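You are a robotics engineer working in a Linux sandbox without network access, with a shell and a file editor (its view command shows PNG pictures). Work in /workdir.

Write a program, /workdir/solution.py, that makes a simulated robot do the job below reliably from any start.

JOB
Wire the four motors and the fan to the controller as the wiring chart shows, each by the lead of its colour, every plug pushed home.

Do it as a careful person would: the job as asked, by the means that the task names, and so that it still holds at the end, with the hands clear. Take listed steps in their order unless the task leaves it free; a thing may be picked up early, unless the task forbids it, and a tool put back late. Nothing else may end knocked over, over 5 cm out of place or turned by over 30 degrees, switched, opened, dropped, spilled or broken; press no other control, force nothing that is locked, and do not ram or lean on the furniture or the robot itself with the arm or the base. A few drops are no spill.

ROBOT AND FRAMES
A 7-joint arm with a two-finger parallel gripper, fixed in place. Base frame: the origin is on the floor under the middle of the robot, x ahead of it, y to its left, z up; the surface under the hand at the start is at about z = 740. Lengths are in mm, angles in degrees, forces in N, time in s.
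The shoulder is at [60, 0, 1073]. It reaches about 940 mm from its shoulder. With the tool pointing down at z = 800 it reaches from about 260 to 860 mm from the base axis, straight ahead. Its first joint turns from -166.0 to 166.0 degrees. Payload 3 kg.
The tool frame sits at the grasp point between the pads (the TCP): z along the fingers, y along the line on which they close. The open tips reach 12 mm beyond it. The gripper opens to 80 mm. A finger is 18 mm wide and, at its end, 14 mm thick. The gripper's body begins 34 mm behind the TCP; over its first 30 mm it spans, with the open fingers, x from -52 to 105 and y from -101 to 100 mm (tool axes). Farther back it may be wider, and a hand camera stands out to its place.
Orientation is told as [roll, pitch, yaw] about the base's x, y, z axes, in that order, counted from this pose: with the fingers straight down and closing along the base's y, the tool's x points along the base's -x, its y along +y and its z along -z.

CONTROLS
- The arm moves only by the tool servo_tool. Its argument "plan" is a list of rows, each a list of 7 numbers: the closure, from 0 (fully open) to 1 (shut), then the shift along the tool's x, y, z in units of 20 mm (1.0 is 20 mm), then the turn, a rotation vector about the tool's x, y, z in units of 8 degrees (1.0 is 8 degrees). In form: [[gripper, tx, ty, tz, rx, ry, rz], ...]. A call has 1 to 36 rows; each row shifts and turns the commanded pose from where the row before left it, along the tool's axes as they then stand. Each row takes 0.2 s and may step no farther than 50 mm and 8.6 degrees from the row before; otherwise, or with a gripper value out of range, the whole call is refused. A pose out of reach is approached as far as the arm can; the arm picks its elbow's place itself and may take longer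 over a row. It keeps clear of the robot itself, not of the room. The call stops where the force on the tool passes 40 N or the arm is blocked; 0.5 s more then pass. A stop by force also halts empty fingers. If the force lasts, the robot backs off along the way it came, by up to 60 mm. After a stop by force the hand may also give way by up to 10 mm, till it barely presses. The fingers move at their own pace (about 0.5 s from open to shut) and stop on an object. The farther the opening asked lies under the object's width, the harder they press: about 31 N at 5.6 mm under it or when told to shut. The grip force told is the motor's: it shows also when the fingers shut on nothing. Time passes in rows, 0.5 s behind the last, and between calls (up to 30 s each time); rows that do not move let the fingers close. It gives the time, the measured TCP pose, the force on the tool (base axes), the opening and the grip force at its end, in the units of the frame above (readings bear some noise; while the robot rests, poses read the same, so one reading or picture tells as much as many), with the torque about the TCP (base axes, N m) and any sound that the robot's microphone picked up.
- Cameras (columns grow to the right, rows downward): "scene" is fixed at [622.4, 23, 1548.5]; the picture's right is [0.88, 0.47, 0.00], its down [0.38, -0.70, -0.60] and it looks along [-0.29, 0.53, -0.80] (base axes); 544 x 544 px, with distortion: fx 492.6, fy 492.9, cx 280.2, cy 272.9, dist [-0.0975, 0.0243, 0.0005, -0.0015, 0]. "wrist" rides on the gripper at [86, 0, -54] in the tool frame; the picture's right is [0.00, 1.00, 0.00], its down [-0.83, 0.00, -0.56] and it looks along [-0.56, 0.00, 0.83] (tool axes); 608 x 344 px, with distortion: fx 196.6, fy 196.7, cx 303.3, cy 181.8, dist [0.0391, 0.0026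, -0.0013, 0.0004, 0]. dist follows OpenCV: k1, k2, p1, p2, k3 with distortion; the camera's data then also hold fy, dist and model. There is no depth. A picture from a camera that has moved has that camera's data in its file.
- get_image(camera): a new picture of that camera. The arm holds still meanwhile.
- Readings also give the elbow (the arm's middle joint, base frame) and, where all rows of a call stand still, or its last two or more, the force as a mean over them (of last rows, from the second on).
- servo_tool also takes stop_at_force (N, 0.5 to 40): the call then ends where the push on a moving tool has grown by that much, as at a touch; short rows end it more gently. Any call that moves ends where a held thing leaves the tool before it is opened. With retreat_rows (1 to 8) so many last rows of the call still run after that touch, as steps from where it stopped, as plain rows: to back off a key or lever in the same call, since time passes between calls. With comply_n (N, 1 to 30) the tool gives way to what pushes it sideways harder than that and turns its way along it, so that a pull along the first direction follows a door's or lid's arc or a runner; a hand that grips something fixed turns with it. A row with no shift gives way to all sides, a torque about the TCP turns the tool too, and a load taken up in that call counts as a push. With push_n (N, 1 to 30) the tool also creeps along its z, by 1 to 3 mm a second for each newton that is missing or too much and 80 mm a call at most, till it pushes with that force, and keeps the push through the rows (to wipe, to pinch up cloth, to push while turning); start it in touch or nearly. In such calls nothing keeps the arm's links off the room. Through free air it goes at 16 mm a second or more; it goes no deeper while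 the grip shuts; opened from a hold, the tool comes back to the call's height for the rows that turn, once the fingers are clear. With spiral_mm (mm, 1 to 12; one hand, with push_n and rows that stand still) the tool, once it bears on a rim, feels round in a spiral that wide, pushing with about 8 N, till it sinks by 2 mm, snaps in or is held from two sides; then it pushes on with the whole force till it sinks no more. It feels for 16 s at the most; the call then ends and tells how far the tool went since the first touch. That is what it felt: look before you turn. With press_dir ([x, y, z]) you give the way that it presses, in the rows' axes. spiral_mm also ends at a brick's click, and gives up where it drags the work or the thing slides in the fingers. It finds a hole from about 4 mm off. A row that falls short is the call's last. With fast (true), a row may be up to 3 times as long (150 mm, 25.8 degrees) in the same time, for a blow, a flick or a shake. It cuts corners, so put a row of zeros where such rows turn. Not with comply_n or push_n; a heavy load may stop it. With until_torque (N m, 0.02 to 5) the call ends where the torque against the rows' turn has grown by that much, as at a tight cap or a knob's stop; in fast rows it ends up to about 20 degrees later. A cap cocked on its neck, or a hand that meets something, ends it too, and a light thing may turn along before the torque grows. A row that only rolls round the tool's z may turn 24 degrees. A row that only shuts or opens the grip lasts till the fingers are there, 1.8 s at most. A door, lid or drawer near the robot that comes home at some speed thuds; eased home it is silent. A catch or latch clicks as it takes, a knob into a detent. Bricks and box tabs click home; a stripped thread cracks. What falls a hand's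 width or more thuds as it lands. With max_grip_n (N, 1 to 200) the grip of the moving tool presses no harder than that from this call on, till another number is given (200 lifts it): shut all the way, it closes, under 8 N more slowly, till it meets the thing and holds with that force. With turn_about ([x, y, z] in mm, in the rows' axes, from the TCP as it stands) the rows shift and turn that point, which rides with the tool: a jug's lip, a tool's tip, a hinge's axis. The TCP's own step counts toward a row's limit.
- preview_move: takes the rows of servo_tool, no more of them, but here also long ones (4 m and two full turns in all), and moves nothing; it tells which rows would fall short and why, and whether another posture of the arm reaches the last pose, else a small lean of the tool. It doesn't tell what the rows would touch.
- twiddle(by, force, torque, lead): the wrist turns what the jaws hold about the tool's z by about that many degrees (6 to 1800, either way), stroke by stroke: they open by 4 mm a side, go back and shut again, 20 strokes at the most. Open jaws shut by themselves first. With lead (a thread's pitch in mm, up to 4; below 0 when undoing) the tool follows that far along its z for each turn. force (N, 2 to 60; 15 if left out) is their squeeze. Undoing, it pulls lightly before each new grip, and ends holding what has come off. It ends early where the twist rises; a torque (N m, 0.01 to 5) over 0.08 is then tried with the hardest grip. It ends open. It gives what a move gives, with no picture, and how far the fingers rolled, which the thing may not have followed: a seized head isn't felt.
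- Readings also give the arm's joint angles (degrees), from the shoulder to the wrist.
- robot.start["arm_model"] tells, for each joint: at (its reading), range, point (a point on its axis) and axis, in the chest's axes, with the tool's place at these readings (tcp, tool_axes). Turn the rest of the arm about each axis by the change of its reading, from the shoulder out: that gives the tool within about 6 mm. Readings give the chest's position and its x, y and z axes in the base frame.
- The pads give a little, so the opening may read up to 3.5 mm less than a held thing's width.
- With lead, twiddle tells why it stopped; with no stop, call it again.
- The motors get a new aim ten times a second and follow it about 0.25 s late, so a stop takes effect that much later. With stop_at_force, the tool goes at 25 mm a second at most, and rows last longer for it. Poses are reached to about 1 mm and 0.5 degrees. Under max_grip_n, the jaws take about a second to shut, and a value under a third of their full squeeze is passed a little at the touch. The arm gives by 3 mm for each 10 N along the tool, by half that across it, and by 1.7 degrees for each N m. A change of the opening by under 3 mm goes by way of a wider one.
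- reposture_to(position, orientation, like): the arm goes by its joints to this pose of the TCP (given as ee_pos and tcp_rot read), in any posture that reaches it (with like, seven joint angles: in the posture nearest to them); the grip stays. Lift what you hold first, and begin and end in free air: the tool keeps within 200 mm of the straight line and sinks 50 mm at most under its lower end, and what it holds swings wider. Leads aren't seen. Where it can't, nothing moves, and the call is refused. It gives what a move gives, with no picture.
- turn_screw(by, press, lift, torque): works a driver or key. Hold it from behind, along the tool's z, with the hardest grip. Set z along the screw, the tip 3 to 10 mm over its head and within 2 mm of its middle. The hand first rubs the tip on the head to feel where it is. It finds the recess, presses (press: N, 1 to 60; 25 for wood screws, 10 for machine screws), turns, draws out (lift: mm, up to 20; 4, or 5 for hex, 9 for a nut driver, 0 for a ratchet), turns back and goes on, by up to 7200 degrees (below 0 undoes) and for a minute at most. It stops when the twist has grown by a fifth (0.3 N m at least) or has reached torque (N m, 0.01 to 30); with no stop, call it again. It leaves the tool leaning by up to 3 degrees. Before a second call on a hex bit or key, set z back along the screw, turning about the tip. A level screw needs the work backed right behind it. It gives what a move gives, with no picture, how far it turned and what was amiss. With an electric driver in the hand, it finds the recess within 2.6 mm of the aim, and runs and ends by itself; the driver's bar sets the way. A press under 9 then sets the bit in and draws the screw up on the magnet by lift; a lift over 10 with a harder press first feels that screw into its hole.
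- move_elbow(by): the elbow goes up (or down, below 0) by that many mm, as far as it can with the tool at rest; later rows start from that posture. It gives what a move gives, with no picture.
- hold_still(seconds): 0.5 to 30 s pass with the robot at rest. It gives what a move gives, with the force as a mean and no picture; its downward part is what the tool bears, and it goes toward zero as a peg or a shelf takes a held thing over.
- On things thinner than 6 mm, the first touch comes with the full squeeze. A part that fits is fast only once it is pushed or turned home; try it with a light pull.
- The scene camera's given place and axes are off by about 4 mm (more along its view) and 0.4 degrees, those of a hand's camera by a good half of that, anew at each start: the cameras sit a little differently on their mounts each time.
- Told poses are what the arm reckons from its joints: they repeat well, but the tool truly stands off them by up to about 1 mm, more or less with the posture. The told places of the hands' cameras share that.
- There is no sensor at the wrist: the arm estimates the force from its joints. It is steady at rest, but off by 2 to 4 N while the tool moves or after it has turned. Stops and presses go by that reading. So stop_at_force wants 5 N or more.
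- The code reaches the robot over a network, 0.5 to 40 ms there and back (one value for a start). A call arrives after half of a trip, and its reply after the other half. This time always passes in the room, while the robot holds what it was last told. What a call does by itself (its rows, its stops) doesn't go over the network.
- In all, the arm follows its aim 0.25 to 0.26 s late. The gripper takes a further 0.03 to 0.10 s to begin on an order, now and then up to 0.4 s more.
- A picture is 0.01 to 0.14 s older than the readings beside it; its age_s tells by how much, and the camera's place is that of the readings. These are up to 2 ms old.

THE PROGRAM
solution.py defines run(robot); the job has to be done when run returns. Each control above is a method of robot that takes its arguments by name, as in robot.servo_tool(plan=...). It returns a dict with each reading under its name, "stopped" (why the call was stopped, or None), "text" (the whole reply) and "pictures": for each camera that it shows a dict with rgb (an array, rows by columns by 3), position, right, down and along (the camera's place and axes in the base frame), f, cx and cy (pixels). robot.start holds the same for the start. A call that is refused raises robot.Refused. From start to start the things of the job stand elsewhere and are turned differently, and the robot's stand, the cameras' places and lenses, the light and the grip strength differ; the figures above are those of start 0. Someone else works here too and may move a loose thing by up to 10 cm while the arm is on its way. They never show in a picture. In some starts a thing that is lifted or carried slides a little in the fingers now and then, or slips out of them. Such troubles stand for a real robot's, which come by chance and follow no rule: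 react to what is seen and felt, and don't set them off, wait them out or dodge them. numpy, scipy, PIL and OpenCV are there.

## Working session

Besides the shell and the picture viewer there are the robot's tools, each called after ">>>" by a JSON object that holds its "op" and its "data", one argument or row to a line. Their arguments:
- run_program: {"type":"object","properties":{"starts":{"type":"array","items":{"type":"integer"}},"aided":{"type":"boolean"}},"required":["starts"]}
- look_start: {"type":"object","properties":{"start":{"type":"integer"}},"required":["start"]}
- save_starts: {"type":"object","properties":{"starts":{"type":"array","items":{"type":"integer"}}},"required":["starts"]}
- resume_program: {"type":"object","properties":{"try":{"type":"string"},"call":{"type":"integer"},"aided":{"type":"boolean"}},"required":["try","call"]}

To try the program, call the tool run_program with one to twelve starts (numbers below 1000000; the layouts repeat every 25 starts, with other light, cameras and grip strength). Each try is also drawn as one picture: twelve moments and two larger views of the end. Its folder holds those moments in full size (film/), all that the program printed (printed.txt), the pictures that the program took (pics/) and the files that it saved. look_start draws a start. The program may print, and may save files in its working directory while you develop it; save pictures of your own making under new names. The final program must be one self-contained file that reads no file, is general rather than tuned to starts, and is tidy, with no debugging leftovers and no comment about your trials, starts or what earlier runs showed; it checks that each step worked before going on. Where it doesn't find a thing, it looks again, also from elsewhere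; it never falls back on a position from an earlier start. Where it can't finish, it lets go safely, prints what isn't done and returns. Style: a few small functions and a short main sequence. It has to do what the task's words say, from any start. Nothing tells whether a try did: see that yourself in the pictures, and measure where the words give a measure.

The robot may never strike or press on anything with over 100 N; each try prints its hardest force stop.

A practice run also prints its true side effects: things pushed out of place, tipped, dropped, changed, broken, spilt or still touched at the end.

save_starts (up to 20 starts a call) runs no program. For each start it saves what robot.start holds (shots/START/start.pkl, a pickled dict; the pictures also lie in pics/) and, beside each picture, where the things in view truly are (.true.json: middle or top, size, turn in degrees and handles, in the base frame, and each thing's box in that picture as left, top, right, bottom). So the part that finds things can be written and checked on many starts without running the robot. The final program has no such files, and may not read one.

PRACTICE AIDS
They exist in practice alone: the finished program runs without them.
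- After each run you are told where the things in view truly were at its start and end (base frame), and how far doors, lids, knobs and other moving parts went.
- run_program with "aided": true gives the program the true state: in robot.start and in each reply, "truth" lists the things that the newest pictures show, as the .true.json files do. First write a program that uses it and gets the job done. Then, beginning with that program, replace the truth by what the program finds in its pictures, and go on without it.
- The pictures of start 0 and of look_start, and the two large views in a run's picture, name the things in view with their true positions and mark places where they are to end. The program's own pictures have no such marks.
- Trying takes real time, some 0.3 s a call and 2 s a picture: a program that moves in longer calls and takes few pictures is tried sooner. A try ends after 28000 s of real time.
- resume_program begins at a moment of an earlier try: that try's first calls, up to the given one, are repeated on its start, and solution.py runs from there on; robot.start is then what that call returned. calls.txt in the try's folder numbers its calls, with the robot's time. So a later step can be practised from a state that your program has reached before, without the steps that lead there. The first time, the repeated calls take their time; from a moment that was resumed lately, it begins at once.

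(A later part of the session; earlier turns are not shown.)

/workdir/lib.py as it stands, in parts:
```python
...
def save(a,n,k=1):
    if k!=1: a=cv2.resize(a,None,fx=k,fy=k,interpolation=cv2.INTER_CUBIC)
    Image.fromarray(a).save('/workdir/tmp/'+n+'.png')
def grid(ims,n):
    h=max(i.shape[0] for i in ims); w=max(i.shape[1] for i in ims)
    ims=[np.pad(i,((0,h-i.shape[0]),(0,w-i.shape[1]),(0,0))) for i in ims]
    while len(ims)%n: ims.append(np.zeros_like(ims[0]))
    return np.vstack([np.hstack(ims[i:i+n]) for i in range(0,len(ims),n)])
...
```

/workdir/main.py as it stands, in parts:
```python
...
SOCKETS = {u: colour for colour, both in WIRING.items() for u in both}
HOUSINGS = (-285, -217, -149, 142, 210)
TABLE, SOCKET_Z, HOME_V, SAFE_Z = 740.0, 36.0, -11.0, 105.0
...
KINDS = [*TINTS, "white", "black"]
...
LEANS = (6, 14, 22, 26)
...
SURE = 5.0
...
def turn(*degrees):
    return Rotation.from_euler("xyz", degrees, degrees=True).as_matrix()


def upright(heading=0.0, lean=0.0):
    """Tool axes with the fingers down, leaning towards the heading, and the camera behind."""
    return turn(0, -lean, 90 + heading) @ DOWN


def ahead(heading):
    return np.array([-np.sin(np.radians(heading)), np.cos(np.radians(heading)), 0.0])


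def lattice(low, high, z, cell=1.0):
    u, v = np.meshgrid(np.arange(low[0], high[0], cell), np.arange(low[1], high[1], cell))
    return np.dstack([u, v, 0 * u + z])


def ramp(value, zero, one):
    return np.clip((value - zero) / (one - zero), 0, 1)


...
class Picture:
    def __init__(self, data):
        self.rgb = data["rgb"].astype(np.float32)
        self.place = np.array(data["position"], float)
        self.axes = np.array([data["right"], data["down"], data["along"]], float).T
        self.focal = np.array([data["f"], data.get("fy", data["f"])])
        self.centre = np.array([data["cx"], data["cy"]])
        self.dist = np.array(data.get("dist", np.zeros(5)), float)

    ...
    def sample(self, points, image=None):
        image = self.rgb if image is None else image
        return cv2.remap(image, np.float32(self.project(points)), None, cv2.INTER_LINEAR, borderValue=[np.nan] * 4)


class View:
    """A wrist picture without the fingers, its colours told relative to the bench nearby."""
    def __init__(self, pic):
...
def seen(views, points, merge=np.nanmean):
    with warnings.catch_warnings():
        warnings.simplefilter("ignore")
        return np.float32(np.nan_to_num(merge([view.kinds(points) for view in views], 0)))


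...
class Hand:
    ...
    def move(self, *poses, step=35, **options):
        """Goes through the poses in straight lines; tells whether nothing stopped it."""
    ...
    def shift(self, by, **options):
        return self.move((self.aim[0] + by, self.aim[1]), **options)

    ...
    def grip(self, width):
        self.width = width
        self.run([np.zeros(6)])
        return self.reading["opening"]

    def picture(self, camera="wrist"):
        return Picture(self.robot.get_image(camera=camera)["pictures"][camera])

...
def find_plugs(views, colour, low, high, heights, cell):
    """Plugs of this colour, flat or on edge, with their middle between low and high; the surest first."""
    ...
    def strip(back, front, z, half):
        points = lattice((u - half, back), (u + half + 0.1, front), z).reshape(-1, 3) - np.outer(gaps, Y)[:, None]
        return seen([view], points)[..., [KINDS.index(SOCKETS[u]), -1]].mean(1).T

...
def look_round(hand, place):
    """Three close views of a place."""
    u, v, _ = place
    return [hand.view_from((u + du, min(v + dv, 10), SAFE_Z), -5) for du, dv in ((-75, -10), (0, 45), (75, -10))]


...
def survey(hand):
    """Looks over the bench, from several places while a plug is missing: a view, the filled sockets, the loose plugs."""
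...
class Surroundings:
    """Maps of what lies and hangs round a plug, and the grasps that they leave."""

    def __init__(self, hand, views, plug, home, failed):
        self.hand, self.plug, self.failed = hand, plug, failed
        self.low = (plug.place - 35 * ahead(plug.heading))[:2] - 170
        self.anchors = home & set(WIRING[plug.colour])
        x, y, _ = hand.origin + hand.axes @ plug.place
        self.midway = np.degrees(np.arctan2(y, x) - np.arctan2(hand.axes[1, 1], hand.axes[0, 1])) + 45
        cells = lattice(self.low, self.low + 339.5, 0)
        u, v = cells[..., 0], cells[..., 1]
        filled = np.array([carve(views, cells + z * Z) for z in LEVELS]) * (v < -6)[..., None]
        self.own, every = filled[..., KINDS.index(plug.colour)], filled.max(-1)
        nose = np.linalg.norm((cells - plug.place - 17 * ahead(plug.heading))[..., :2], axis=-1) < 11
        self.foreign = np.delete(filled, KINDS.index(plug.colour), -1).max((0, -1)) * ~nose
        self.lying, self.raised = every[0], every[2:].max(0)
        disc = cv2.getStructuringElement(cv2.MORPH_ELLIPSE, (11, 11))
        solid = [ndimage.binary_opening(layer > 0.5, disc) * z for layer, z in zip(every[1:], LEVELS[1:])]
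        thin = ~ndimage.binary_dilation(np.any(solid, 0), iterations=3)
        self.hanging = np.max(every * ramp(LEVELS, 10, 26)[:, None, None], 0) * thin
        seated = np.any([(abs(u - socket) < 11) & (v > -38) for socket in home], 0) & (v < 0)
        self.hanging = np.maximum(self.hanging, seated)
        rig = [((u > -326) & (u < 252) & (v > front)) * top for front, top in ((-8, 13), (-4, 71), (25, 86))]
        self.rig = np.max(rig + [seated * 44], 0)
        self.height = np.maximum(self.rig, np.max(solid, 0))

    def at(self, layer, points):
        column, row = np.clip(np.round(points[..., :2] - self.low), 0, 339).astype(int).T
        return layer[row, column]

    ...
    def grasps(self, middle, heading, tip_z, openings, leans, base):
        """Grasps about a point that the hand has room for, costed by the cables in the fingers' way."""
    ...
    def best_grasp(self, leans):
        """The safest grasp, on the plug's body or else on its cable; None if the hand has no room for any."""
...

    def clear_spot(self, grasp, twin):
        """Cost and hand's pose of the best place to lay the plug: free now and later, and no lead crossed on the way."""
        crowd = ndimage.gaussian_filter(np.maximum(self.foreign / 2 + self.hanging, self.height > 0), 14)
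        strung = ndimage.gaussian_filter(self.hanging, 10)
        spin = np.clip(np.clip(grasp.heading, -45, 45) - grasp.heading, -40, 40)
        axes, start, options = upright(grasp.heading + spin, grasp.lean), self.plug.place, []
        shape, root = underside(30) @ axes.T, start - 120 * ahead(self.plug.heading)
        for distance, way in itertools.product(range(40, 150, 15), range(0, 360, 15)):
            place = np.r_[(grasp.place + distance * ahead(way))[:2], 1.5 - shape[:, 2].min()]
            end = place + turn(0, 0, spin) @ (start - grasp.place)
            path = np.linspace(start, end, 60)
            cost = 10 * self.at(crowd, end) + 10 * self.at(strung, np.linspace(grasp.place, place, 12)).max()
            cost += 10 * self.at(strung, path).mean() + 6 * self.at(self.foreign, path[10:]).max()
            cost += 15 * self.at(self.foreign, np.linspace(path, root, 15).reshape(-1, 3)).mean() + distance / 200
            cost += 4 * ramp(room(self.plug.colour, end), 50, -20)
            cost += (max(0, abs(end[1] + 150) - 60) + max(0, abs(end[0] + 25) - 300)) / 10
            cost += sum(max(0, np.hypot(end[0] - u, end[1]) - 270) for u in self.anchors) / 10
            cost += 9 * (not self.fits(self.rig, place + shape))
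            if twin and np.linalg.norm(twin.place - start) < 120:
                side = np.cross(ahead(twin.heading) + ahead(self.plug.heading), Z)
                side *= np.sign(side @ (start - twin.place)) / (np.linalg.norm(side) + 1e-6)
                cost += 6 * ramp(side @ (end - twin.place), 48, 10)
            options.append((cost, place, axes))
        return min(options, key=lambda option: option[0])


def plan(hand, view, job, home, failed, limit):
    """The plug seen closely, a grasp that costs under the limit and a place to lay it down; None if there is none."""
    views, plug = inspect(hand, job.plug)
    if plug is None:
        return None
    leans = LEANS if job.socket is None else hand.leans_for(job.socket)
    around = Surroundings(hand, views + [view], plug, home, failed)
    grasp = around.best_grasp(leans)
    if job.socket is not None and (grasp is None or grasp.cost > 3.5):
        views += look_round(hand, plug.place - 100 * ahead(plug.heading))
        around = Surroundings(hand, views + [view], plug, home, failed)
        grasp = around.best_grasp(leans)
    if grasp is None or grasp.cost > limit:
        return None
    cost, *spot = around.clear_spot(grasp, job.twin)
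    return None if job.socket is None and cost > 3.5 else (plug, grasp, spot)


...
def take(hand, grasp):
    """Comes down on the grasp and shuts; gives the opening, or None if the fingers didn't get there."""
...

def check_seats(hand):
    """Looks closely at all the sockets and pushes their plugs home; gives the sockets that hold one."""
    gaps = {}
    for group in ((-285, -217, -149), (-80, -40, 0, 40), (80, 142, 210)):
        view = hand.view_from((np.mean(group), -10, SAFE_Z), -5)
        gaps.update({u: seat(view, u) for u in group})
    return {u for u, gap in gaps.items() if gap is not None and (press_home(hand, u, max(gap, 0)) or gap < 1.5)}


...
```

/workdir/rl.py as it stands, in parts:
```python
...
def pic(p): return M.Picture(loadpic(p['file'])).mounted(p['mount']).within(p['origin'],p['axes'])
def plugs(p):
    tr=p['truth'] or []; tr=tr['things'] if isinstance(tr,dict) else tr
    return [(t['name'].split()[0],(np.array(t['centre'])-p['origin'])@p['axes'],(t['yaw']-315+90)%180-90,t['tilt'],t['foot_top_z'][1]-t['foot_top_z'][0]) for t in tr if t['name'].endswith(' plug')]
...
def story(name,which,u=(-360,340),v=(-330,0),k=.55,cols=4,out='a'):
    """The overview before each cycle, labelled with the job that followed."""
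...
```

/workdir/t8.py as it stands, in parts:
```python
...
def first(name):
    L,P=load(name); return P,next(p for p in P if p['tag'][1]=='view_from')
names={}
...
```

```bash
cd /workdir && cat dev.py mk.py rl.py rep.py; ls runs | tail -30
```

```text
# ---- development logging only ----
import pickle as _pk
np.set_printoptions(suppress=True, linewidth=250, precision=1)
_LOG, _S = [], {"truth": None, "line": []}
def _plugs(h):
    tr = _S["truth"] or []; tr = tr["things"] if isinstance(tr, dict) else tr
    return [(t["name"].split()[0], (np.array(t["centre"]) - h.origin) @ h.axes, (t["yaw"] - 315 + 90) % 180 - 90, t["tilt"], t["foot_top_z"][1] - t["foot_top_z"][0]) for t in tr if t["name"].endswith(" plug")]
def _near(h, c, p):
    return min([t for t in _plugs(h) if t[0] == c], key=lambda t: np.linalg.norm(t[1] - p), default=None)
def _i(a): return ",".join("%.0f" % x for x in np.atleast_1d(a))
def _f(a): return ",".join("%.1f" % x for x in np.atleast_1d(a))
def _say(s): _S["line"].append(s)
def _picture(self, camera="wrist"):
    import sys
    shot = self.robot.get_image(camera=camera); _S["truth"] = shot.get("truth"); _S["n"] = _S.get("n", 0) + 1
    f = sys._getframe(1); tag = []
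    while f and len(tag) < 4: tag.append(f.f_code.co_name); f = f.f_back
    _LOG.append(dict(kind="pic", tag=tag, camera=camera, truth=shot.get("truth"), reading={k: v for k, v in self.reading.items() if k not in ("pictures", "truth")}, origin=self.origin, axes=self.axes, mount=self.mount))
    return Picture(shot["pictures"][camera])
Hand.picture = _picture
_run0 = Hand.run
def _hrun(self, rows, **o):
    r = _run0(self, rows, **o); st = self.reading["stopped"]; _S["calls"] = _S.get("calls", 0) + 1
    _LOG.append(dict(kind="run", opts=o, text=self.reading["text"], pose=self.pose(), width=self.width))
    if st and "push_n" not in o: _say("STOP(%s@%s)" % ("touch" if "as much as" in st else "40N" if "40 N" in st else st[15:75], _i(self.pose()[0])))
    if "push_n" in o: _say("push(%s %s)" % ("snap" if "snap" in self.reading["text"] else "no" + str(st or "")[17:35], _i(self.pose()[0])))
    return r
Hand.run = _hrun
def _wrap(name, after, owner=None):
    f = getattr(owner, name) if owner else globals().get(name)
    if f is None: return
    def g(*a, **k):
        r = f(*a, **k); after(r, *a); return r
    setattr(owner, name, g) if owner else globals().__setitem__(name, g)
def _a_inspect(r, h, p0):
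    p = r[1]; _S["plug"] = p
    if p is None: return _say("lost %s" % _i(p0.place))
    t = _near(h, p.colour, p.place)
    _say("%s h%d s%.2f" % (_i(p.place), p.heading, p.score) + (" err %s/%d" % (_i(p.place - t[1]), (p.heading - t[2] + 90) % 180 - 90) + (" t%d/%d" % t[3:] if t[3:] != (90, 11) else "") if t else ""))
_wrap("inspect", _a_inspect)
_g = lambda tag: lambda r, s, *a: _say(tag + ("-" if r is None else "%.1f(k%d l%d o%d)" % (r.cost, (r.heading - s.plug.heading + 180) % 360 - 180, r.lean, r.opening)))
_wrap("best_grasp", _g("G"), Surroundings)
_wrap("seat", lambda r, v, u: v.pic.place[2] < 200 and (r is None or r > 1.5) and _say("seat%d=%s" % (u, r)))
def _a_survey(r, h):
    gone = _S.get("filled", set()) - r[1]; _S["filled"] = r[1]; miss = 10 - len(r[1]) - sum(map(len, r[2].values()))
    if gone: _say("GONE%s" % gone); _S.setdefault("res", []).append("!")
    if miss or abs(h.aim[0][2] - 250) > 5: _say("MISS%d" % miss)
_wrap("survey", _a_survey)
_wrap("check_seats", lambda r, h: (_S.setdefault("out", []).append("check " + " ".join(x for x in _S["line"] if not x.startswith("push(no "))), _S.setdefault("res", []).append("[%d]" % len(r)), _S.update(line=[])))
_wrap("take", lambda r, h, g: _say("take %s dz%.1f" % (r, h.pose()[0][2] - g.place[2])))
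_wrap("lower", lambda r, h, p, a, f: _say("down%s " % ("!" * (f > 10)) + _i(p)))
_wrap("topple", lambda r, *a: _say("topple"))
def _end(r, tag=""):
    job = _S["job"]; plug, u = job.plug, job.socket
    line = "c%d p%d %s>%s %s %s" % (_S["calls"] + _S["n"], _S["n"], plug.colour[0], u, " ".join(_S["line"]), "OK" if r else "--" + tag); _S["line"] = []
    _S.setdefault("out", []).append(line); _S.setdefault("res", []).append(("." if u is None else plug.colour[0] + "?") if tag else plug.colour[0].upper() if r else plug.colour[0] + ("'" if u is None else ""))
def _a_plan(r, h, view, job, *a):
    _S["job"] = job
    if r is None: _end(False, "skip")
_wrap("plan", _a_plan)
_wrap("clear_spot", lambda r, *a: r[0] > 2.5 and _say("spot%.1f" % r[0]), Surroundings)
def _a_work(r, *a): _end(r)
_wrap("work_on", _a_work)
_main = run
def run(robot):
    import time; t = time.process_time()
    try: _main(robot)
    finally:
        _pk.dump(_LOG, open("log.pkl", "wb")); open("steps.txt", "w").write("\n".join(_S.get("out", []) + [" ".join(_S["line"])]) + "\n")
        print("".join(_S.get("res", [])), "cpu %.0f" % (time.process_time() - t))
"""mk.py [run-name]: builds the dev solution; with a run name it starts in that run's frame, for resume_program."""
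import sys,pickle,numpy as np
s=open('main.py').read()+open('dev.py').read()
if len(sys.argv)>1:
    p=[l for l in pickle.load(open(f'runs/{sys.argv[1]}/log.pkl','rb')) if l['kind']=='pic'][-1]
    yaw=np.degrees(np.arctan2(p['axes'][1,0],p['axes'][0,0]))
    s+=f'''
def locate_rig(hand):
    hand.work_at(np.array({list(map(float,p['origin']))+[float(yaw)]})); hand.mount = np.array({list(map(float,p['mount']))}); hand.grip(30); return True
_ph = press_home
def press_home(hand, u, gap): return True if _S.get("calls", 0) < 8 else _ph(hand, u, gap)
'''
    if len(sys.argv)>2: s=s.replace("for _ in range(80):",f"for _ in range({sys.argv[2]}):").replace("    return check_seats(hand)\n","    return home\n")
open('solution.py','w').write(s)
from lib import *
import main as M
np.set_printoptions(suppress=True,linewidth=200,precision=1)
def load(name):
    d=f'/workdir/runs/{name}'; L=pickle.load(open(d+'/log.pkl','rb')); P=[l for l in L if l['kind']=='pic']
    F=sorted((f for f in glob.glob(d+'/pics/*.png') if not os.path.basename(f).startswith('000_')),key=lambda f:int(os.path.basename(f).split('_')[0]))
    assert len(F)==len(P),(len(F),len(P))
    for i,(p,f) in enumerate(zip(P,F)): p['file']=f; p['n']=i+1
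    return L,P
def rgb(p): return np.array(Image.open(p['file']).convert('RGB'))[::-1,::-1].copy()
def pic(p): return M.Picture(loadpic(p['file'])).mounted(p['mount']).within(p['origin'],p['axes'])
def plugs(p):
    tr=p['truth'] or []; tr=tr['things'] if isinstance(tr,dict) else tr
    return [(t['name'].split()[0],(np.array(t['centre'])-p['origin'])@p['axes'],(t['yaw']-315+90)%180-90,t['tilt'],t['foot_top_z'][1]-t['foot_top_z'][0]) for t in tr if t['name'].endswith(' plug')]
def sheet(name,ns,k=1,cols=2,out='a'):
    L,P=load(name); ims=[]
    for n in ns:
        im=rgb(P[n-1]); im=cv2.resize(im,None,fx=k,fy=k,interpolation=cv2.INTER_AREA); cv2.putText(im,str(n),(3,18),0,.6,(255,255,0),2); ims.append(im)
    save(grid(ims,cols),out)
def lost(name):
    L,P=load(name); state={}; ev=[]
    for p in P[4:]:
        T=plugs(p)
        for c,us in M.WIRING.items():
            own=[t for t in T if t[0]==c]
            for u in us:
                m=[t for t in own if abs(t[1][0]-u)<4 and abs(t[1][2]-36)<4 and t[1][1]>-13.5]
                if m: state[u]=p['n']
                elif u in state and (len(own)==2 or any(np.linalg.norm(t[1]-[u,-10,36])<20 for t in own)):
                    ev.append(f'{c}{u} out between p{state.pop(u)} and p{p["n"]}')
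    return ev,len(state)
def tops(items,u=(-360,340),v=(-330,0),k=.6,cols=3,out='a'):
    ims=[]
    for name,ns in items:
        L,P=load(name)
        for n in ns:
            while 'run' not in P[n-1]['tag'][:4] or 'inspect' in P[n-1]['tag'] or 'insert' in P[n-1]['tag']: n-=1
            im=np.uint8(np.nan_to_num(pic(P[n-1]).sample(M.lattice((u[0],v[0]),(u[1],v[1]),8,1/k))))[::-1].copy()
            cv2.putText(im,'%s p%d'%(name[9:],n),(3,im.shape[0]-5),0,.45,(255,255,0),1); ims.append(im)
    save(grid(ims,cols),out)
def story(name,which,u=(-360,340),v=(-330,0),k=.55,cols=4,out='a'):
    """The overview before each cycle, labelled with the job that followed."""
    import re
    L,P=load(name); ims=[]
    steps=[(int(m[1]),m[2]) for m in (re.match(r'c\d+ p(\d+) (\S+)',l) for l in open(f'/workdir/runs/{name}/steps.txt')) if m]
    prev=[4]+[n for n,_ in steps]
    for i in which:
        p=next(p for p in P[prev[i]:] if 'survey' in p['tag'])
        im=np.uint8(np.nan_to_num(pic(p).sample(M.lattice((u[0],v[0]),(u[1],v[1]),8,1/k))))[::-1].copy()
        cv2.putText(im,'%d %s'%(i,steps[i][1]),(3,im.shape[0]-5),0,.45,(255,255,0),1); ims.append(im)
    save(grid(ims,cols),out)
"""rep.py PREFIX: the unusual steps of each run, and what was pulled out."""
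import sys,glob,os
from rl import *
for d in sorted(glob.glob(f'runs/{sys.argv[1]}_*')):
    n=os.path.basename(d)
    if len(sys.argv)>2 and n.split('start')[1] not in sys.argv[2:]: continue
    print('==',n,lost(n))
    for l in open(d+'/steps.txt'):
        l=l.strip()
        plain=l.endswith('OK') and 'push(no' not in l and 'GONE' not in l and 'MISS' not in l
        park='>None' in l and ('take 1' in l and 'STOP' not in l or 'skip' in l)
        if l and l!='check' and not plain and not park: print(l[:190])
012_start3
013_start101
013_start102
013_start104
013_start105
013_start106
013_start107
013_start108
013_start109
013_start110
013_start120
014_start106
015_start112
015_start113
015_start115
015_start116
015_start117
015_start118
015_start119
015_start121
015_start122
015_start123
015_start131
015_start132
016_start124
016_start129
016_start138
016_start142
016_start146
016_start156
```

```bash
cd /workdir && cat t8.py; cat lib.py | head -50; python -c "
from rl import *
story('016_start146',list(range(0,16)),k=.55,cols=4)
"; head -30 runs/016_start146/steps.txt | cut -c1-200
```

```text
from rl import *
from scipy import ndimage
import sys
def first(name):
    L,P=load(name); return P,next(p for p in P if p['tag'][1]=='view_from')
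names={}
for d in sorted(glob.glob('runs/01[2356]_*')):
    n=os.path.basename(d); names.setdefault(int(n.split('start')[1])%25,n)
if __name__=='__main__':
  ims=[]
  pal=np.array([(255,60,60),(255,255,0),(70,130,255),(0,220,0),(255,255,255)],float)
  for k,u0 in ((21,-220),(13,-220),(6,20),(4,-330),(22,-330),(10,-100),(14,-170),(7,-300)):
    P,p=first(names[k]); V=M.View(pic(p)); G=M.lattice((u0,-320),(u0+270,-20),4,.9)
    K=M.seen([V],G)[...,:5]
    ims+=[np.uint8(np.nan_to_num(V.pic.sample(G)))[::-1,:][60:],np.uint8((K@pal).clip(0,255))[::-1][60:]]
  save(grid(ims,4),'a')
import numpy as np, cv2, json, pickle, glob, os
from PIL import Image
from scipy.spatial.transform import Rotation as Rot
def loadpic(path):
    j=json.load(open(path[:-4]+'.json'))
    p={k:(np.array(v,float) if isinstance(v,list) else v) for k,v in j.items()}
    p['rgb']=np.array(Image.open(path).convert('RGB'))
    return p
def start(s): return pickle.load(open(f'/workdir/shots/{s}/start.pkl','rb'))
def KD(p): return np.array([[p['f'],0,p['cx']],[0,p.get('fy',p['f']),p['cy']],[0,0,1.]]),np.array(p.get('dist',np.zeros(5)),float)
def RC(p): return np.array([p['right'],p['down'],p['along']],float)
def proj(p,X):
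    X=np.asarray(X,float); c=(X-p['position'])@RC(p).T
    x=c[...,0]/c[...,2]; y=c[...,1]/c[...,2]; K,d=KD(p); r2=x*x+y*y
    k=1+d[0]*r2+d[1]*r2**2+d[4]*r2**3
    xd=x*k+2*d[2]*x*y+d[3]*(r2+2*x*x); yd=y*k+d[2]*(r2+2*y*y)+2*d[3]*x*y
    return np.stack([K[0,0]*xd+K[0,2],K[1,1]*yd+K[1,2]],-1)
def ray(p,uv):
    K,d=KD(p); n=cv2.undistortPointsIter(np.array(uv,float).reshape(-1,1,2),K,d,None,None,(3,50,1e-9)).reshape(-1,2)
    r=np.c_[n,np.ones(len(n))]@RC(p); return r/np.linalg.norm(r,axis=1)[:,None]
def onz(p,uv,z):
    r=ray(p,uv); return p['position']+r*((z-p['position'][2])/r[:,2])[:,None]
def plane(p,o,a,b,nu,nv):
    u,v=np.meshgrid(np.arange(nu),np.arange(nv))
    X=np.array(o)+u[...,None]*np.array(a)+v[...,None]*np.array(b)
    m=proj(p,X).astype('float32')
    return cv2.remap(p['rgb'],m[...,0],m[...,1],cv2.INTER_CUBIC)
def save(a,n,k=1):
    if k!=1: a=cv2.resize(a,None,fx=k,fy=k,interpolation=cv2.INTER_CUBIC)
    Image.fromarray(a).save('/workdir/tmp/'+n+'.png')
def grid(ims,n):
    h=max(i.shape[0] for i in ims); w=max(i.shape[1] for i in ims)
    ims=[np.pad(i,((0,h-i.shape[0]),(0,w-i.shape[1]),(0,0))) for i in ims]
    while len(ims)%n: ims.append(np.zeros_like(ims[0]))
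    return np.vstack([np.hstack(ims[i:i+n]) for i in range(0,len(ims),n)])
def log6(s): return pickle.load(open(f'/workdir/runs/006_start{s}/log.pkl','rb'))
S6=[0,1,2,3,4,5,6,7,9,14,20,21]
c26 p9 y>None -278,-98,6 h-20 s0.86 err 0,-0,1/-1 G0.1(k0 l6 o31) take 15.2 dz-0.4 down -253,-151,14 --
c34 p13 b>None -77,-105,6 h-10 s0.82 err -0,1,-1/5 t86/16 G0.8(k0 l6 o26) spot6.0 --skip
c50 p17 w>None 21,-79,6 h-30 s0.83 err 1,0,0/-3 t89/11 G0.1(k0 l6 o31) take 15.2 dz-0.2 down 53,-104,14 --
c58 p21 w>None -21,-50,6 h-20 s0.82 err -0,0,1/6 G0.1(k10 l6 o31) spot4.0 --skip
c66 p25 b>None -29,-121,6 h-20 s0.91 err 0,-0,1/0 G1.3(k-10 l6 o31) spot3.5 --skip
c74 p29 g>None 223,-51,6 h-30 s0.85 err 0,1,1/4 G0.4(k10 l14 o31) spot3.8 --skip
c90 p34 r>0 -137,-73,6 h30 s0.88 err -1,0,1/-2 G0.1(k0 l6 o31) spot2.9 take 15.2 dz-1.3 push(snap 1,-17,43) OK
c100 p39 w>None MISS0 -11,-38,6 h-10 s0.68 err 1,1,1/-6 G8.7(k2 l6 o22) --skip
c110 p44 g>None MISS0 223,-52,6 h-30 s0.89 err 0,-0,1/4 G0.3(k10 l14 o31) spot3.7 --skip
c128 p50 r>-285 MISS0 -184,-88,6 h50 s0.85 err -0,-1,1/3 G0.3(k-10 l14 o31) take 15.2 dz0.0 push(snap -284,-17,46) OK
c136 p54 b>None -54,-107,9 h-90 s0.78 err -1,-2,-0/2 t85/22 G13.1(k20 l6 o22) --skip
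c144 p58 b>None -53,-106,9 h-90 s0.81 err 0,-1,-0/2 t85/22 G12.8(k20 l6 o22) --skip
c152 p62 w>None -8,-32,6 h-50 s0.69 err -0,-0,1/2 G10.5(k30 l22 o14) --skip
c160 p66 g>None 223,-53,6 h-30 s0.88 err 0,-1,1/4 G0.3(k10 l14 o31) spot3.7 --skip
c176 p71 y>-80 -247,-142,6 h-30 s0.84 err 1,0,1/1 G0.1(k0 l6 o31) take 15.2 dz-0.3 push(snap -80,-16,44) OK
c184 p75 b>None -54,-107,9 h-90 s0.80 err -0,-3,-0/2 t85/22 G20.0(k36 l6 o22) --skip
c192 p79 b>None -54,-106,9 h-90 s0.81 err -0,-2,-0/2 t85/22 G16.4(k12 l26 o14) --skip
c200 p83 w>None -8,-31,6 h-50 s0.70 err 1,-0,1/2 G9.6(k28 l22 o14) --skip
c208 p87 g>None 223,-52,6 h-30 s0.85 err 0,-0,1/4 G0.3(k10 l14 o31) spot3.7 --skip
c224 p92 y>-217 -314,-83,6 h60 s0.82 err -1,-2,1/3 G0.5(k-20 l14 o31) take 15.2 dz-0.4 push(snap -216,-18,45) OK
c232 p96 w>None -8,-32,6 h-50 s0.71 err 1,-1,1/2 G8.9(k32 l14 o14) --skip
c240 p100 g>None 223,-52,6 h-30 s0.89 err 0,-0,1/4 G0.3(k10 l14 o31) spot3.7 --skip
c254 p107 b>-149 -53,-106,9 h-90 s0.80 err 2,-1,-0/2 t85/22 G16.9(k20 l6 o22) G13.5(k-2 l6 o14) --skip
c268 p114 b>-40 -54,-107,9 h-90 s0.80 err 1,-2,-0/2 t85/22 G19.2(k24 l22 o14) G12.7(k2 l22 o14) --skip
c282 p121 b>-149 -54,-107,13 h-90 s0.78 err 1,-2,4/2 t85/22 G19.0(k6 l6 o14) G14.7(k6 l6 o14) --skip
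c296 p128 b>-40 -53,-106,9 h-90 s0.80 err 2,-1,-0/2 t85/22 G23.7(k34 l6 o22) G16.7(k6 l6 o22) --skip
c310 p135 b>-149 -54,-106,9 h-90 s0.80 err 1,-1,-0/2 t85/22 G13.2(k40 l6 o22) G15.2(k-2 l6 o22) --skip
c324 p142 b>-40 -54,-107,9 h-90 s0.78 err 1,-2,-0/2 t85/22 G21.1(k6 l6 o14) G15.7(k2 l6 o22) --skip
c346 p149 b>-149 -53,-106,9 h-90 s0.81 err 2,-1,-0/2 t85/22 G17.3(k10 l6 o14) G7.9(k48 l6 o22) spot8.0 take 3.2 dz0.6 down -257,-216,14 --
c368 p156 b>-149 -119,-105,9 h-40 s0.63 err 1,2,-0/3 t90/19 G8.7(k18 l6 o14) G4.5(k0 l6 o14) spot11.3 take 3.2 dz0.2 down -275,-213,14 --
```

View /workdir/tmp/a.png

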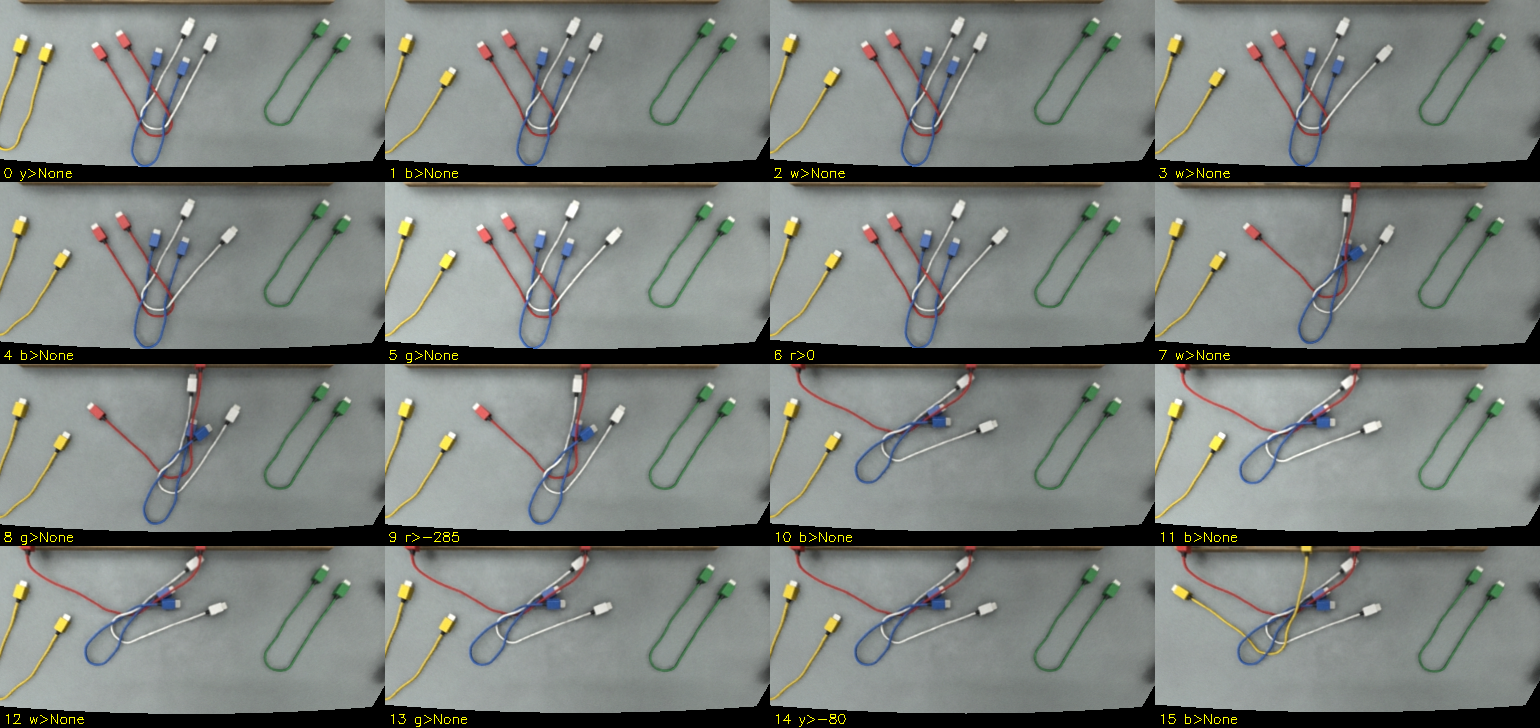

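```bash
cd /workdir && cat > t9.py <<'E'
from t8 import *
print(sorted(names))
ims=[]
for k in sorted(names):
    P,p=first(names[k])
    im=np.uint8(np.nan_to_num(pic(p).sample(M.lattice((-400,-330),(360,10),8,2))))[::-1].copy()
    cv2.putText(im,str(k),(3,im.shape[0]-5),0,.5,(255,255,0),1)
    for u,c in M.SOCKETS.items(): cv2.circle(im,(int((u+400)/2),3),3,dict(red=(255,0,0),yellow=(255,255,0),blue=(0,80,255),white=(255,255,255),green=(0,200,0))[c],-1)
    ims.append(im)
save(grid(ims,4),'a')
E
python t9.py
```

```text
[0, 1, 2, 3, 4, 5, 6, 7, 8, 9, 10, 11, 12, 13, 14, 15, 16, 17, 18, 19, 20, 21, 22, 23, 24]
```

View /workdir/tmp/a.png

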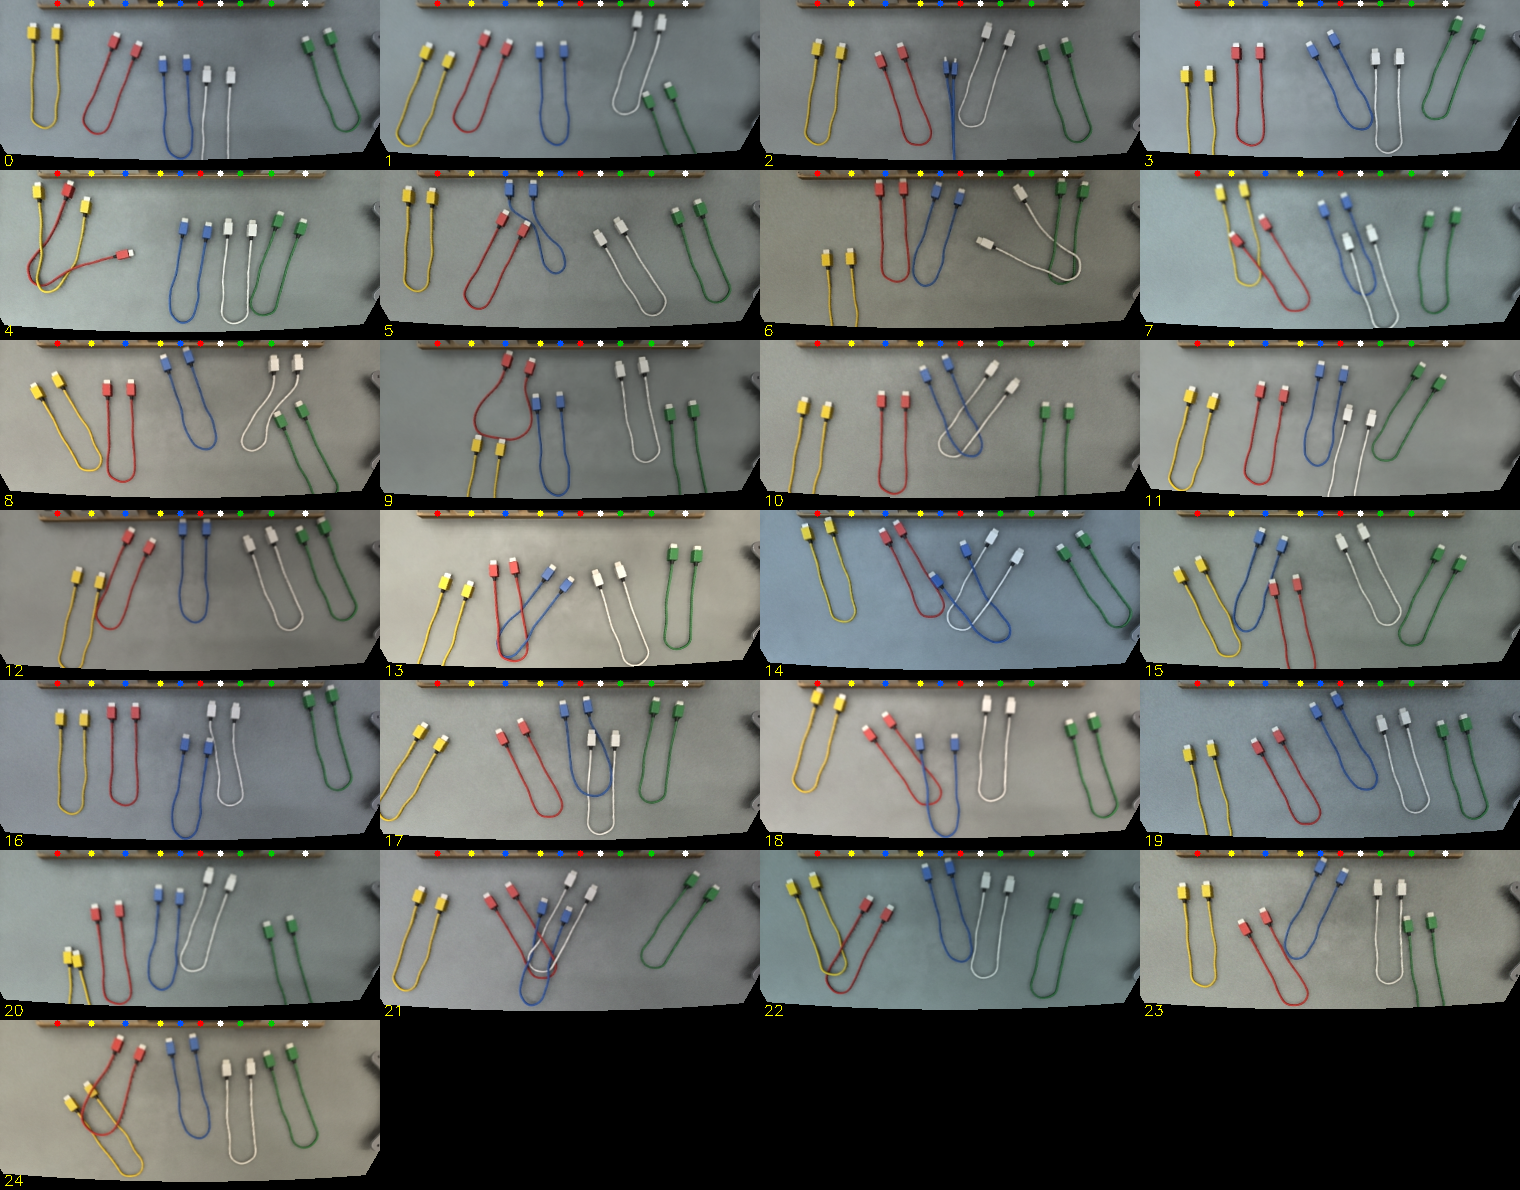

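```bash
cd /workdir && python - <<'E'
from rl import *
L=[l for l in open('runs/016_start146/steps.txt') if l.startswith('c') and not l.startswith('check')]
idx=[i for i,l in enumerate(L) if 'skip' not in l and i>=27]
print(len(L),idx)
story('016_start146',idx[:24],k=.55,cols=4)
for i in idx[:24]: print(i,L[i].strip().split(' ',2)[2][:150])
E
```

```text
80 [28, 29, 30, 31, 33, 35, 37, 38, 39, 41, 42, 44, 47, 49, 50, 52, 53, 55, 59, 60]
28 b>-149 -53,-106,9 h-90 s0.81 err 2,-1,-0/2 t85/22 G17.3(k10 l6 o14) G7.9(k48 l6 o22) spot8.0 take 3.2 dz0.6 down -257,-216,14 --
29 b>-149 -119,-105,9 h-40 s0.63 err 1,2,-0/3 t90/19 G8.7(k18 l6 o14) G4.5(k0 l6 o14) spot11.3 take 3.2 dz0.2 down -275,-213,14 --
30 w>None -62,-134,6 h-60 s0.83 err 0,0,1/6 G0.4(k0 l6 o26) take 15.2 dz-0.4 down 5,-210,14 --
31 w>None MISS0 -28,-90,6 h-30 s0.82 err 1,-0,1/-4 G2.6(k-18 l6 o14) take 3.2 dz0.1 down -9,-166,14 --
33 w>210 MISS0 16,-133,6 h-50 s0.85 err -0,1,1/0 G0.1(k0 l6 o31) take 15.2 dz0.4 push(snap 211,-16,45) OK
35 w>40 MISS0 -141,-41,6 h40 s0.84 err 0,1,0/-1 G2.0(k-30 l22 o31) spot15.3 take 15.2 dz-0.4 push(snap 41,-18,46) OK
37 g>80 222,-52,6 h-30 s0.87 err -1,-0,1/4 G2.4(k6 l6 o22) spot3.8 take 3.2 dz0.1 down 166,-141,14 --
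38 g>80 185,-85,6 h-20 s0.85 err 1,-0,1/-4 G0.5(k20 l6 o31) take 15.2 dz-0.4 push(snap 81,-19,44) OK
39 g>142 256,-83,6 h-50 s0.81 err 0,-1,1/-3 G0.3(k10 l14 o31) take 15.2 dz-0.5 push(snap 143,-16,45) OK
41 b>-149 -95,-89,9 h80 s0.63 err -0,-3,3/-10 t82/17 G11.5(k-40 l6 o37) G11.4(k-40 l6 o31) STOP(touch@-95,-91,23) take None dz6.4 --
42 b>-149 -97,-88,6 h80 s0.65 err -0,-3,-1/-11 t82/17 G12.2(k-40 l6 o31) G11.1(k-40 l6 o31) STOP(touch@-97,-92,24) take None dz10.1 --
44 b>-149 -98,-89,6 h80 s0.66 err -0,-3,-1/-11 t82/16 G13.6(k-40 l6 o37) G13.0(k-40 l6 o37) STOP(touch@-97,-92,20) take None dz6.5 --
47 b>-149 -98,-90,6 h80 s0.68 err -0,-3,-1/-11 t82/16 G15.2(k-40 l6 o37) G15.1(k-40 l6 o37) STOP(touch@-99,-94,22) take None dz8.1 --
49 b>-149 -99,-90,6 h80 s0.65 err -1,-4,-1/-11 t82/16 G16.8(k-40 l6 o37) G16.4(k-40 l6 o37) STOP(touch@-98,-92,22) take None dz8.1 --
50 b>-149 -99,-90,6 h80 s0.69 err -1,-3,-1/-11 t82/16 G18.8(k-40 l6 o37) G18.5(k-40 l6 o37) STOP(touch@-98,-94,22) take None dz8.1 --
52 b>-149 -99,-91,6 h80 s0.65 err -1,-4,-1/-11 t82/16 G18.4(k-30 l22 o37) G17.8(k-30 l22 o37) take 3.2 dz8.0 STOP(touch@-91,-122,32) down -67,-207,16 --
53 b>-149 MISS0 -102,-93,6 h90 s0.61 err -1,-1,-1/2 t82/17 G20.1(k-40 l26 o14) G16.2(k-40 l26 o14) spot4.4 STOP(touch@-68,-95,20) take 2.8 dz4.9 down -4,
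55 b>-149 -27,-200,6 h80 s0.87 err 0,-1,0/-2 t94/15 G0.1(k0 l6 o31) take 15.2 dz-0.6 push(snap -149,-15,42) OK
59 y>-217 GONE{-217} -209,-16,24 h20 s0.65 err 0,1,-3/-2 t113/30 G0.5(k-10 l26 o31) spot7.0 take 15.6 dz0.1 down! -164,-98,16 push(no -216,-26,48) down -
60 y>-217 -171,-79,6 h10 s0.86 err -0,1,0/-1 G0.2(k-10 l6 o31) spot5.5 take 15.2 dz0.3 push(snap -216,-14,45) OK
```

View /workdir/tmp/a.png

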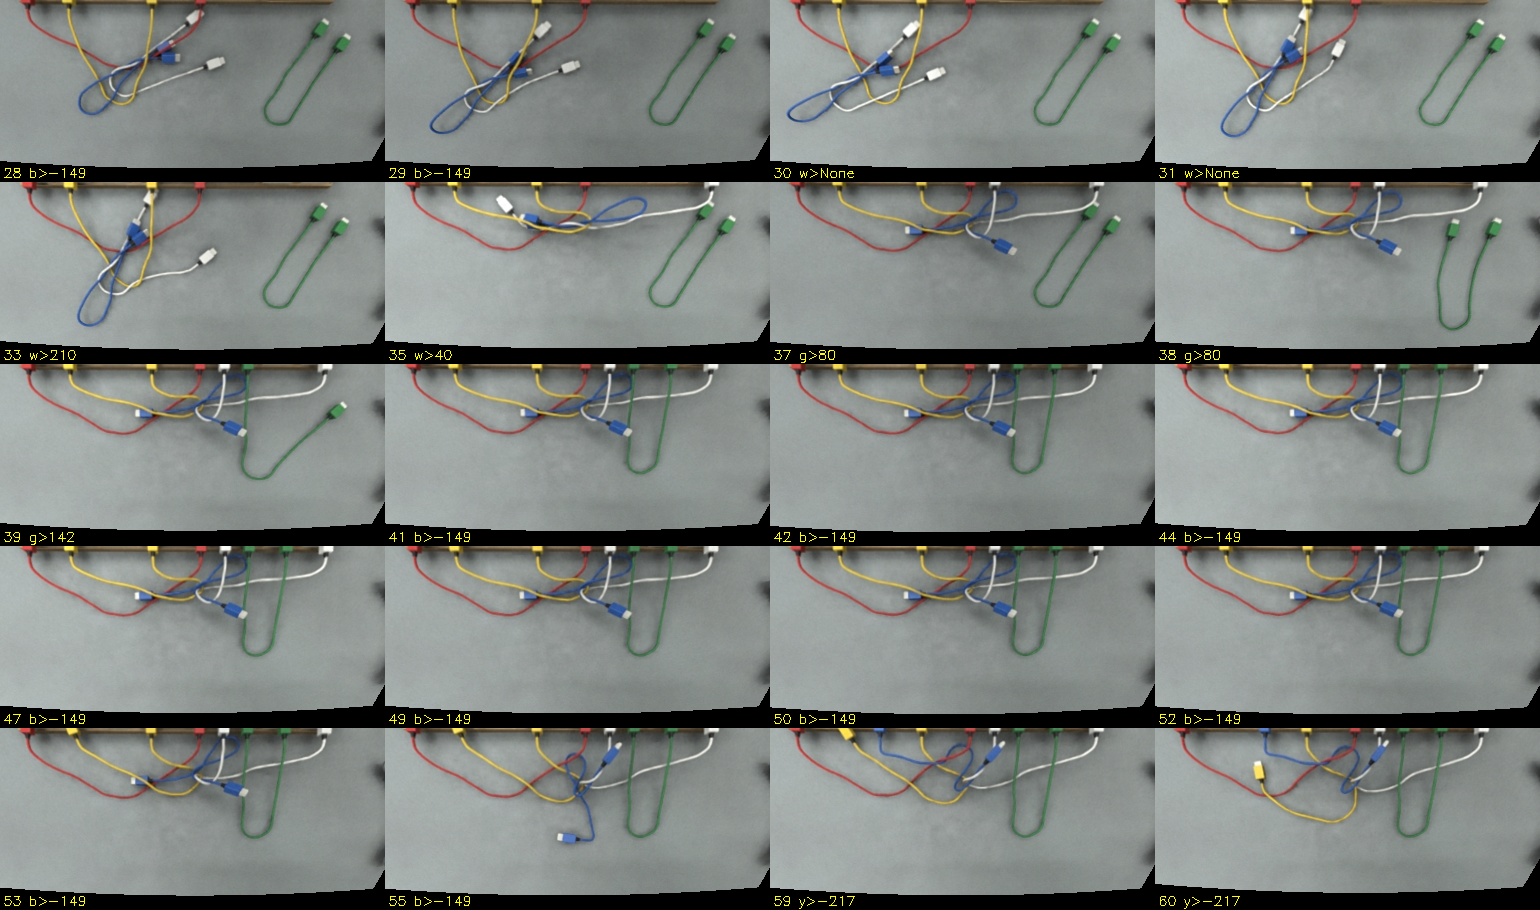

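```bash
cd /workdir && cp main.py main_v4.py && python - <<'E'
s=open('main.py').read()
s=s.replace('''    def __init__(self, hand, views, plug, home, failed):
        self.hand, self.plug, self.failed = hand, plug, failed
        self.low = (plug.place - 35 * ahead(plug.heading))[:2] - 170
''','''    def __init__(self, hand, views, plug, centre, home=frozenset(), failed=()):
        self.hand, self.plug, self.failed, self.low = hand, plug, failed, centre[:2] - 170
''')
s=s.replace('''    around = Surroundings(hand, views + [view], plug, home, failed)
    grasp = around.best_grasp(leans)
    if job''','''    centre = plug.place - 35 * ahead(plug.heading)
    around = Surroundings(hand, views + [view], plug, centre, home, failed)
    grasp = around.best_grasp(leans)
    if job''')
s=s.replace("        around = Surroundings(hand, views + [view], plug, home, failed)","        around = Surroundings(hand, views + [view], plug, centre, home, failed)")
s=s.replace('''    def clear_spot(self, grasp, twin):''','''    def bend_grasp(self, ends, bend):
        """The safest grasp on the cable near the bend of a lead with these ends; None if none shows."""
        cable, options = self.own[:2].max(0), []
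        headings = np.arange(0, 180, 15)
        lines = np.array([np.outer(range(-9, 10), ahead(heading)) for heading in headings])
        crest = (cable > 0.6) & (ndimage.distance_transform_edt(cable > 0.6) >= 2)
        for row, column in np.argwhere(crest)[::8]:
            place = np.r_[self.low + [column, row], 2]
            short = np.linalg.norm(bend - ends) - np.linalg.norm(place - ends)
            if short < 50 and np.linalg.norm(place - bend) < 80:
                heading = headings[np.argmax([self.at(cable, place + line).mean() for line in lines])]
                options += [self.grasps(place, heading + back, -0.5, (14,), LEANS[:1], short / 15) for back in (0, 180)]
        return min(itertools.chain(*options), key=lambda grasp: grasp.cost, default=None)

    def clear_spot(self, grasp, twin):''')
s=s.replace('''def check_seats(hand):''','''def trace(view, plugs):
    """The points of the bench that the lead with these plugs covers."""
    cells = lattice((-440, -330), (400, -10), 3, 2)
    covered = seen([view], cells)[..., KINDS.index(plugs[0].colour)] > 0.5
    parts = ndimage.label(ndimage.binary_dilation(covered, iterations=4))[0]
    ends = np.any([np.linalg.norm(cells - plug.place, axis=-1) < 16 for plug in plugs], 0)
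    return cells[covered & np.isin(parts, parts[ends])]


def overlap(points, others):
    """How many of the other points lie well inside the outline of the points."""
    hull = cv2.convexHull(np.float32(points[:, :2]))
    return sum(cv2.pointPolygonTest(hull, (float(u), float(v)), True) > 8 for u, v, _ in others)


def free_lane(colour, others):
    """Place for the plugs and heading of a lead laid clear of the others, near its sockets."""
    def cost(lane):
        across, along, _ = ((others - lane[0]) @ turn(0, 0, lane[1])).T
        crowd = np.sum(ramp(abs(across), 70, 25) * ramp(abs(along + 90), 160, 120))
        return crowd + abs(lane[0][0] - LANES[colour]) / 2 + abs(lane[1]) / 2

    return min(((np.array([u, -90, 0]), heading) for u in range(-340, 301, 10) for heading in range(-30, 31, 10)), key=cost)


def lay_afresh(hand, view, plugs, points, others):
    """Lifts a loose lead by its bend until it hangs free, and lays it down in a clear lane."""
    ends = np.mean([plug.place for plug in plugs], 0)
    bend = points[np.linalg.norm(points - ends, axis=1).argmax()]
    grasp = Surroundings(hand, look_round(hand, bend) + [view], plugs[0], bend).bend_grasp(ends, bend)
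    if grasp is None or grasp.cost > SURE:
        return
    if 1.5 < (take(hand, grasp) or 0) < 6:
        lane, heading = free_lane(plugs[0].colour, others)
        du, dv, _ = ends - bend
        axes = upright(grasp.heading + heading + np.degrees(np.arctan2(du, dv)), grasp.lean)
        hand.shift(280 * Z, step=15)
        hand.picture("scene")
        hand.move((lane + 290 * Z, axes), step=15)
        hand.picture("scene")
        hand.move(*[(lane - back * ahead(heading) + z * Z, axes) for back, z in ((0, 220), (90, 150), (170, 50), (200, 16))], step=12)
    hand.grip(20)


def spread(hand):
    """Parts the leads that lie across each other."""
    tries = Counter()
    while True:
        view, _, loose = survey(hand)
        leads = {colour: trace(view, plugs) for colour, plugs in loose.items() if len(plugs) == 2}
        others = {colour: np.vstack([leads[other] for other in leads if other != colour]) for colour in leads}
        crossed = [colour for colour in leads if tries[colour] < 2 and overlap(leads[colour], others[colour]) > 10]
        if not crossed:
            return
        colour = min(crossed, key=lambda colour: (tries[colour], -abs(leads[colour][:, 0].mean() - LANES[colour])))
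        tries[colour] += 1
        lay_afresh(hand, view, loose[colour], leads[colour], others[colour])


def check_seats(hand):''')
s=s.replace('HOUSINGS = ','LANES = {"yellow": -320, "red": -180, "blue": -20, "white": 100, "green": 260}\nHOUSINGS = ',1)
open('main.py','w').write(s)
E
cat > t10.py <<'E'
from t8 import *
import time
ims=[]
pal=dict(red=(255,60,60),yellow=(255,255,0),blue=(70,130,255),green=(0,220,0),white=(255,255,255))
for k in sorted(names):
    P,p=first(names[k]); V=M.View(pic(p))
    loose={c:M.find_plugs([V],c,(-420,-330),(400,-10),[5.5,16],2)[:2] for c in M.WIRING}
    leads={c:M.trace(V,pl) for c,pl in loose.items() if len(pl)==2}
    ov={c:M.overlap(leads[c],np.vstack([leads[o] for o in leads if o!=c])) for c in leads}
    print(k,{c[0]:v for c,v in ov.items() if v},[len(x) for x in leads.values()])
    im=np.zeros((112,284,3),np.uint8)
    for c,pts in leads.items():
        im[np.int_(-pts[:,1]/3),np.int_((pts[:,0]+440)/3)]=pal[c]
    cv2.putText(im,str(k),(3,108),0,.4,(255,255,0),1); ims.append(im)
save(grid(ims,5),'a')
E
python t10.py
```

```text
0 {} [484, 463, 632, 533, 678]
1 {} [436, 375, 605, 608, 427]
2 {} [544, 483, 518, 535, 650]
3 {} [540, 440, 635, 561, 701]
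4 {'r': 177, 'y': 140} [590, 486, 675, 555, 667]
5 {'b': 15} [549, 515, 659, 551, 722]
6 {'w': 116, 'g': 58} [568, 430, 659, 584, 666]
7 {'b': 215, 'w': 161} [508, 210, 632, 575, 569]
8 {} [530, 519, 636, 623, 567]
9 {} [508, 343, 640, 592, 587]
10 {'b': 36, 'w': 33} [505, 406, 646, 426, 541]
11 {} [524, 500, 618, 476, 569]
12 {} [447, 392, 593, 595, 638]
13 {'r': 114, 'b': 53} [545, 371, 555, 499, 656]
14 {'b': 108, 'w': 139} [541, 489, 681, 532, 709]
15 {} [497, 535, 627, 550, 640]
16 {'w': 9} [514, 418, 639, 546, 661]
17 {'b': 189, 'w': 179} [543, 469, 646, 519, 625]
18 {'r': 83, 'b': 75} [456, 222, 652, 316, 659]
19 {} [556, 463, 703, 568, 709]
20 {} [520, 349, 574, 523, 466]
21 {'r': 162, 'b': 220, 'w': 255} [508, 429, 639, 578, 630]
22 {'r': 60, 'y': 48} [544, 515, 681, 579, 672]
23 {'w': 17} [557, 490, 648, 541, 512]
24 {'r': 65, 'y': 136} [598, 420, 600, 545, 563]
```

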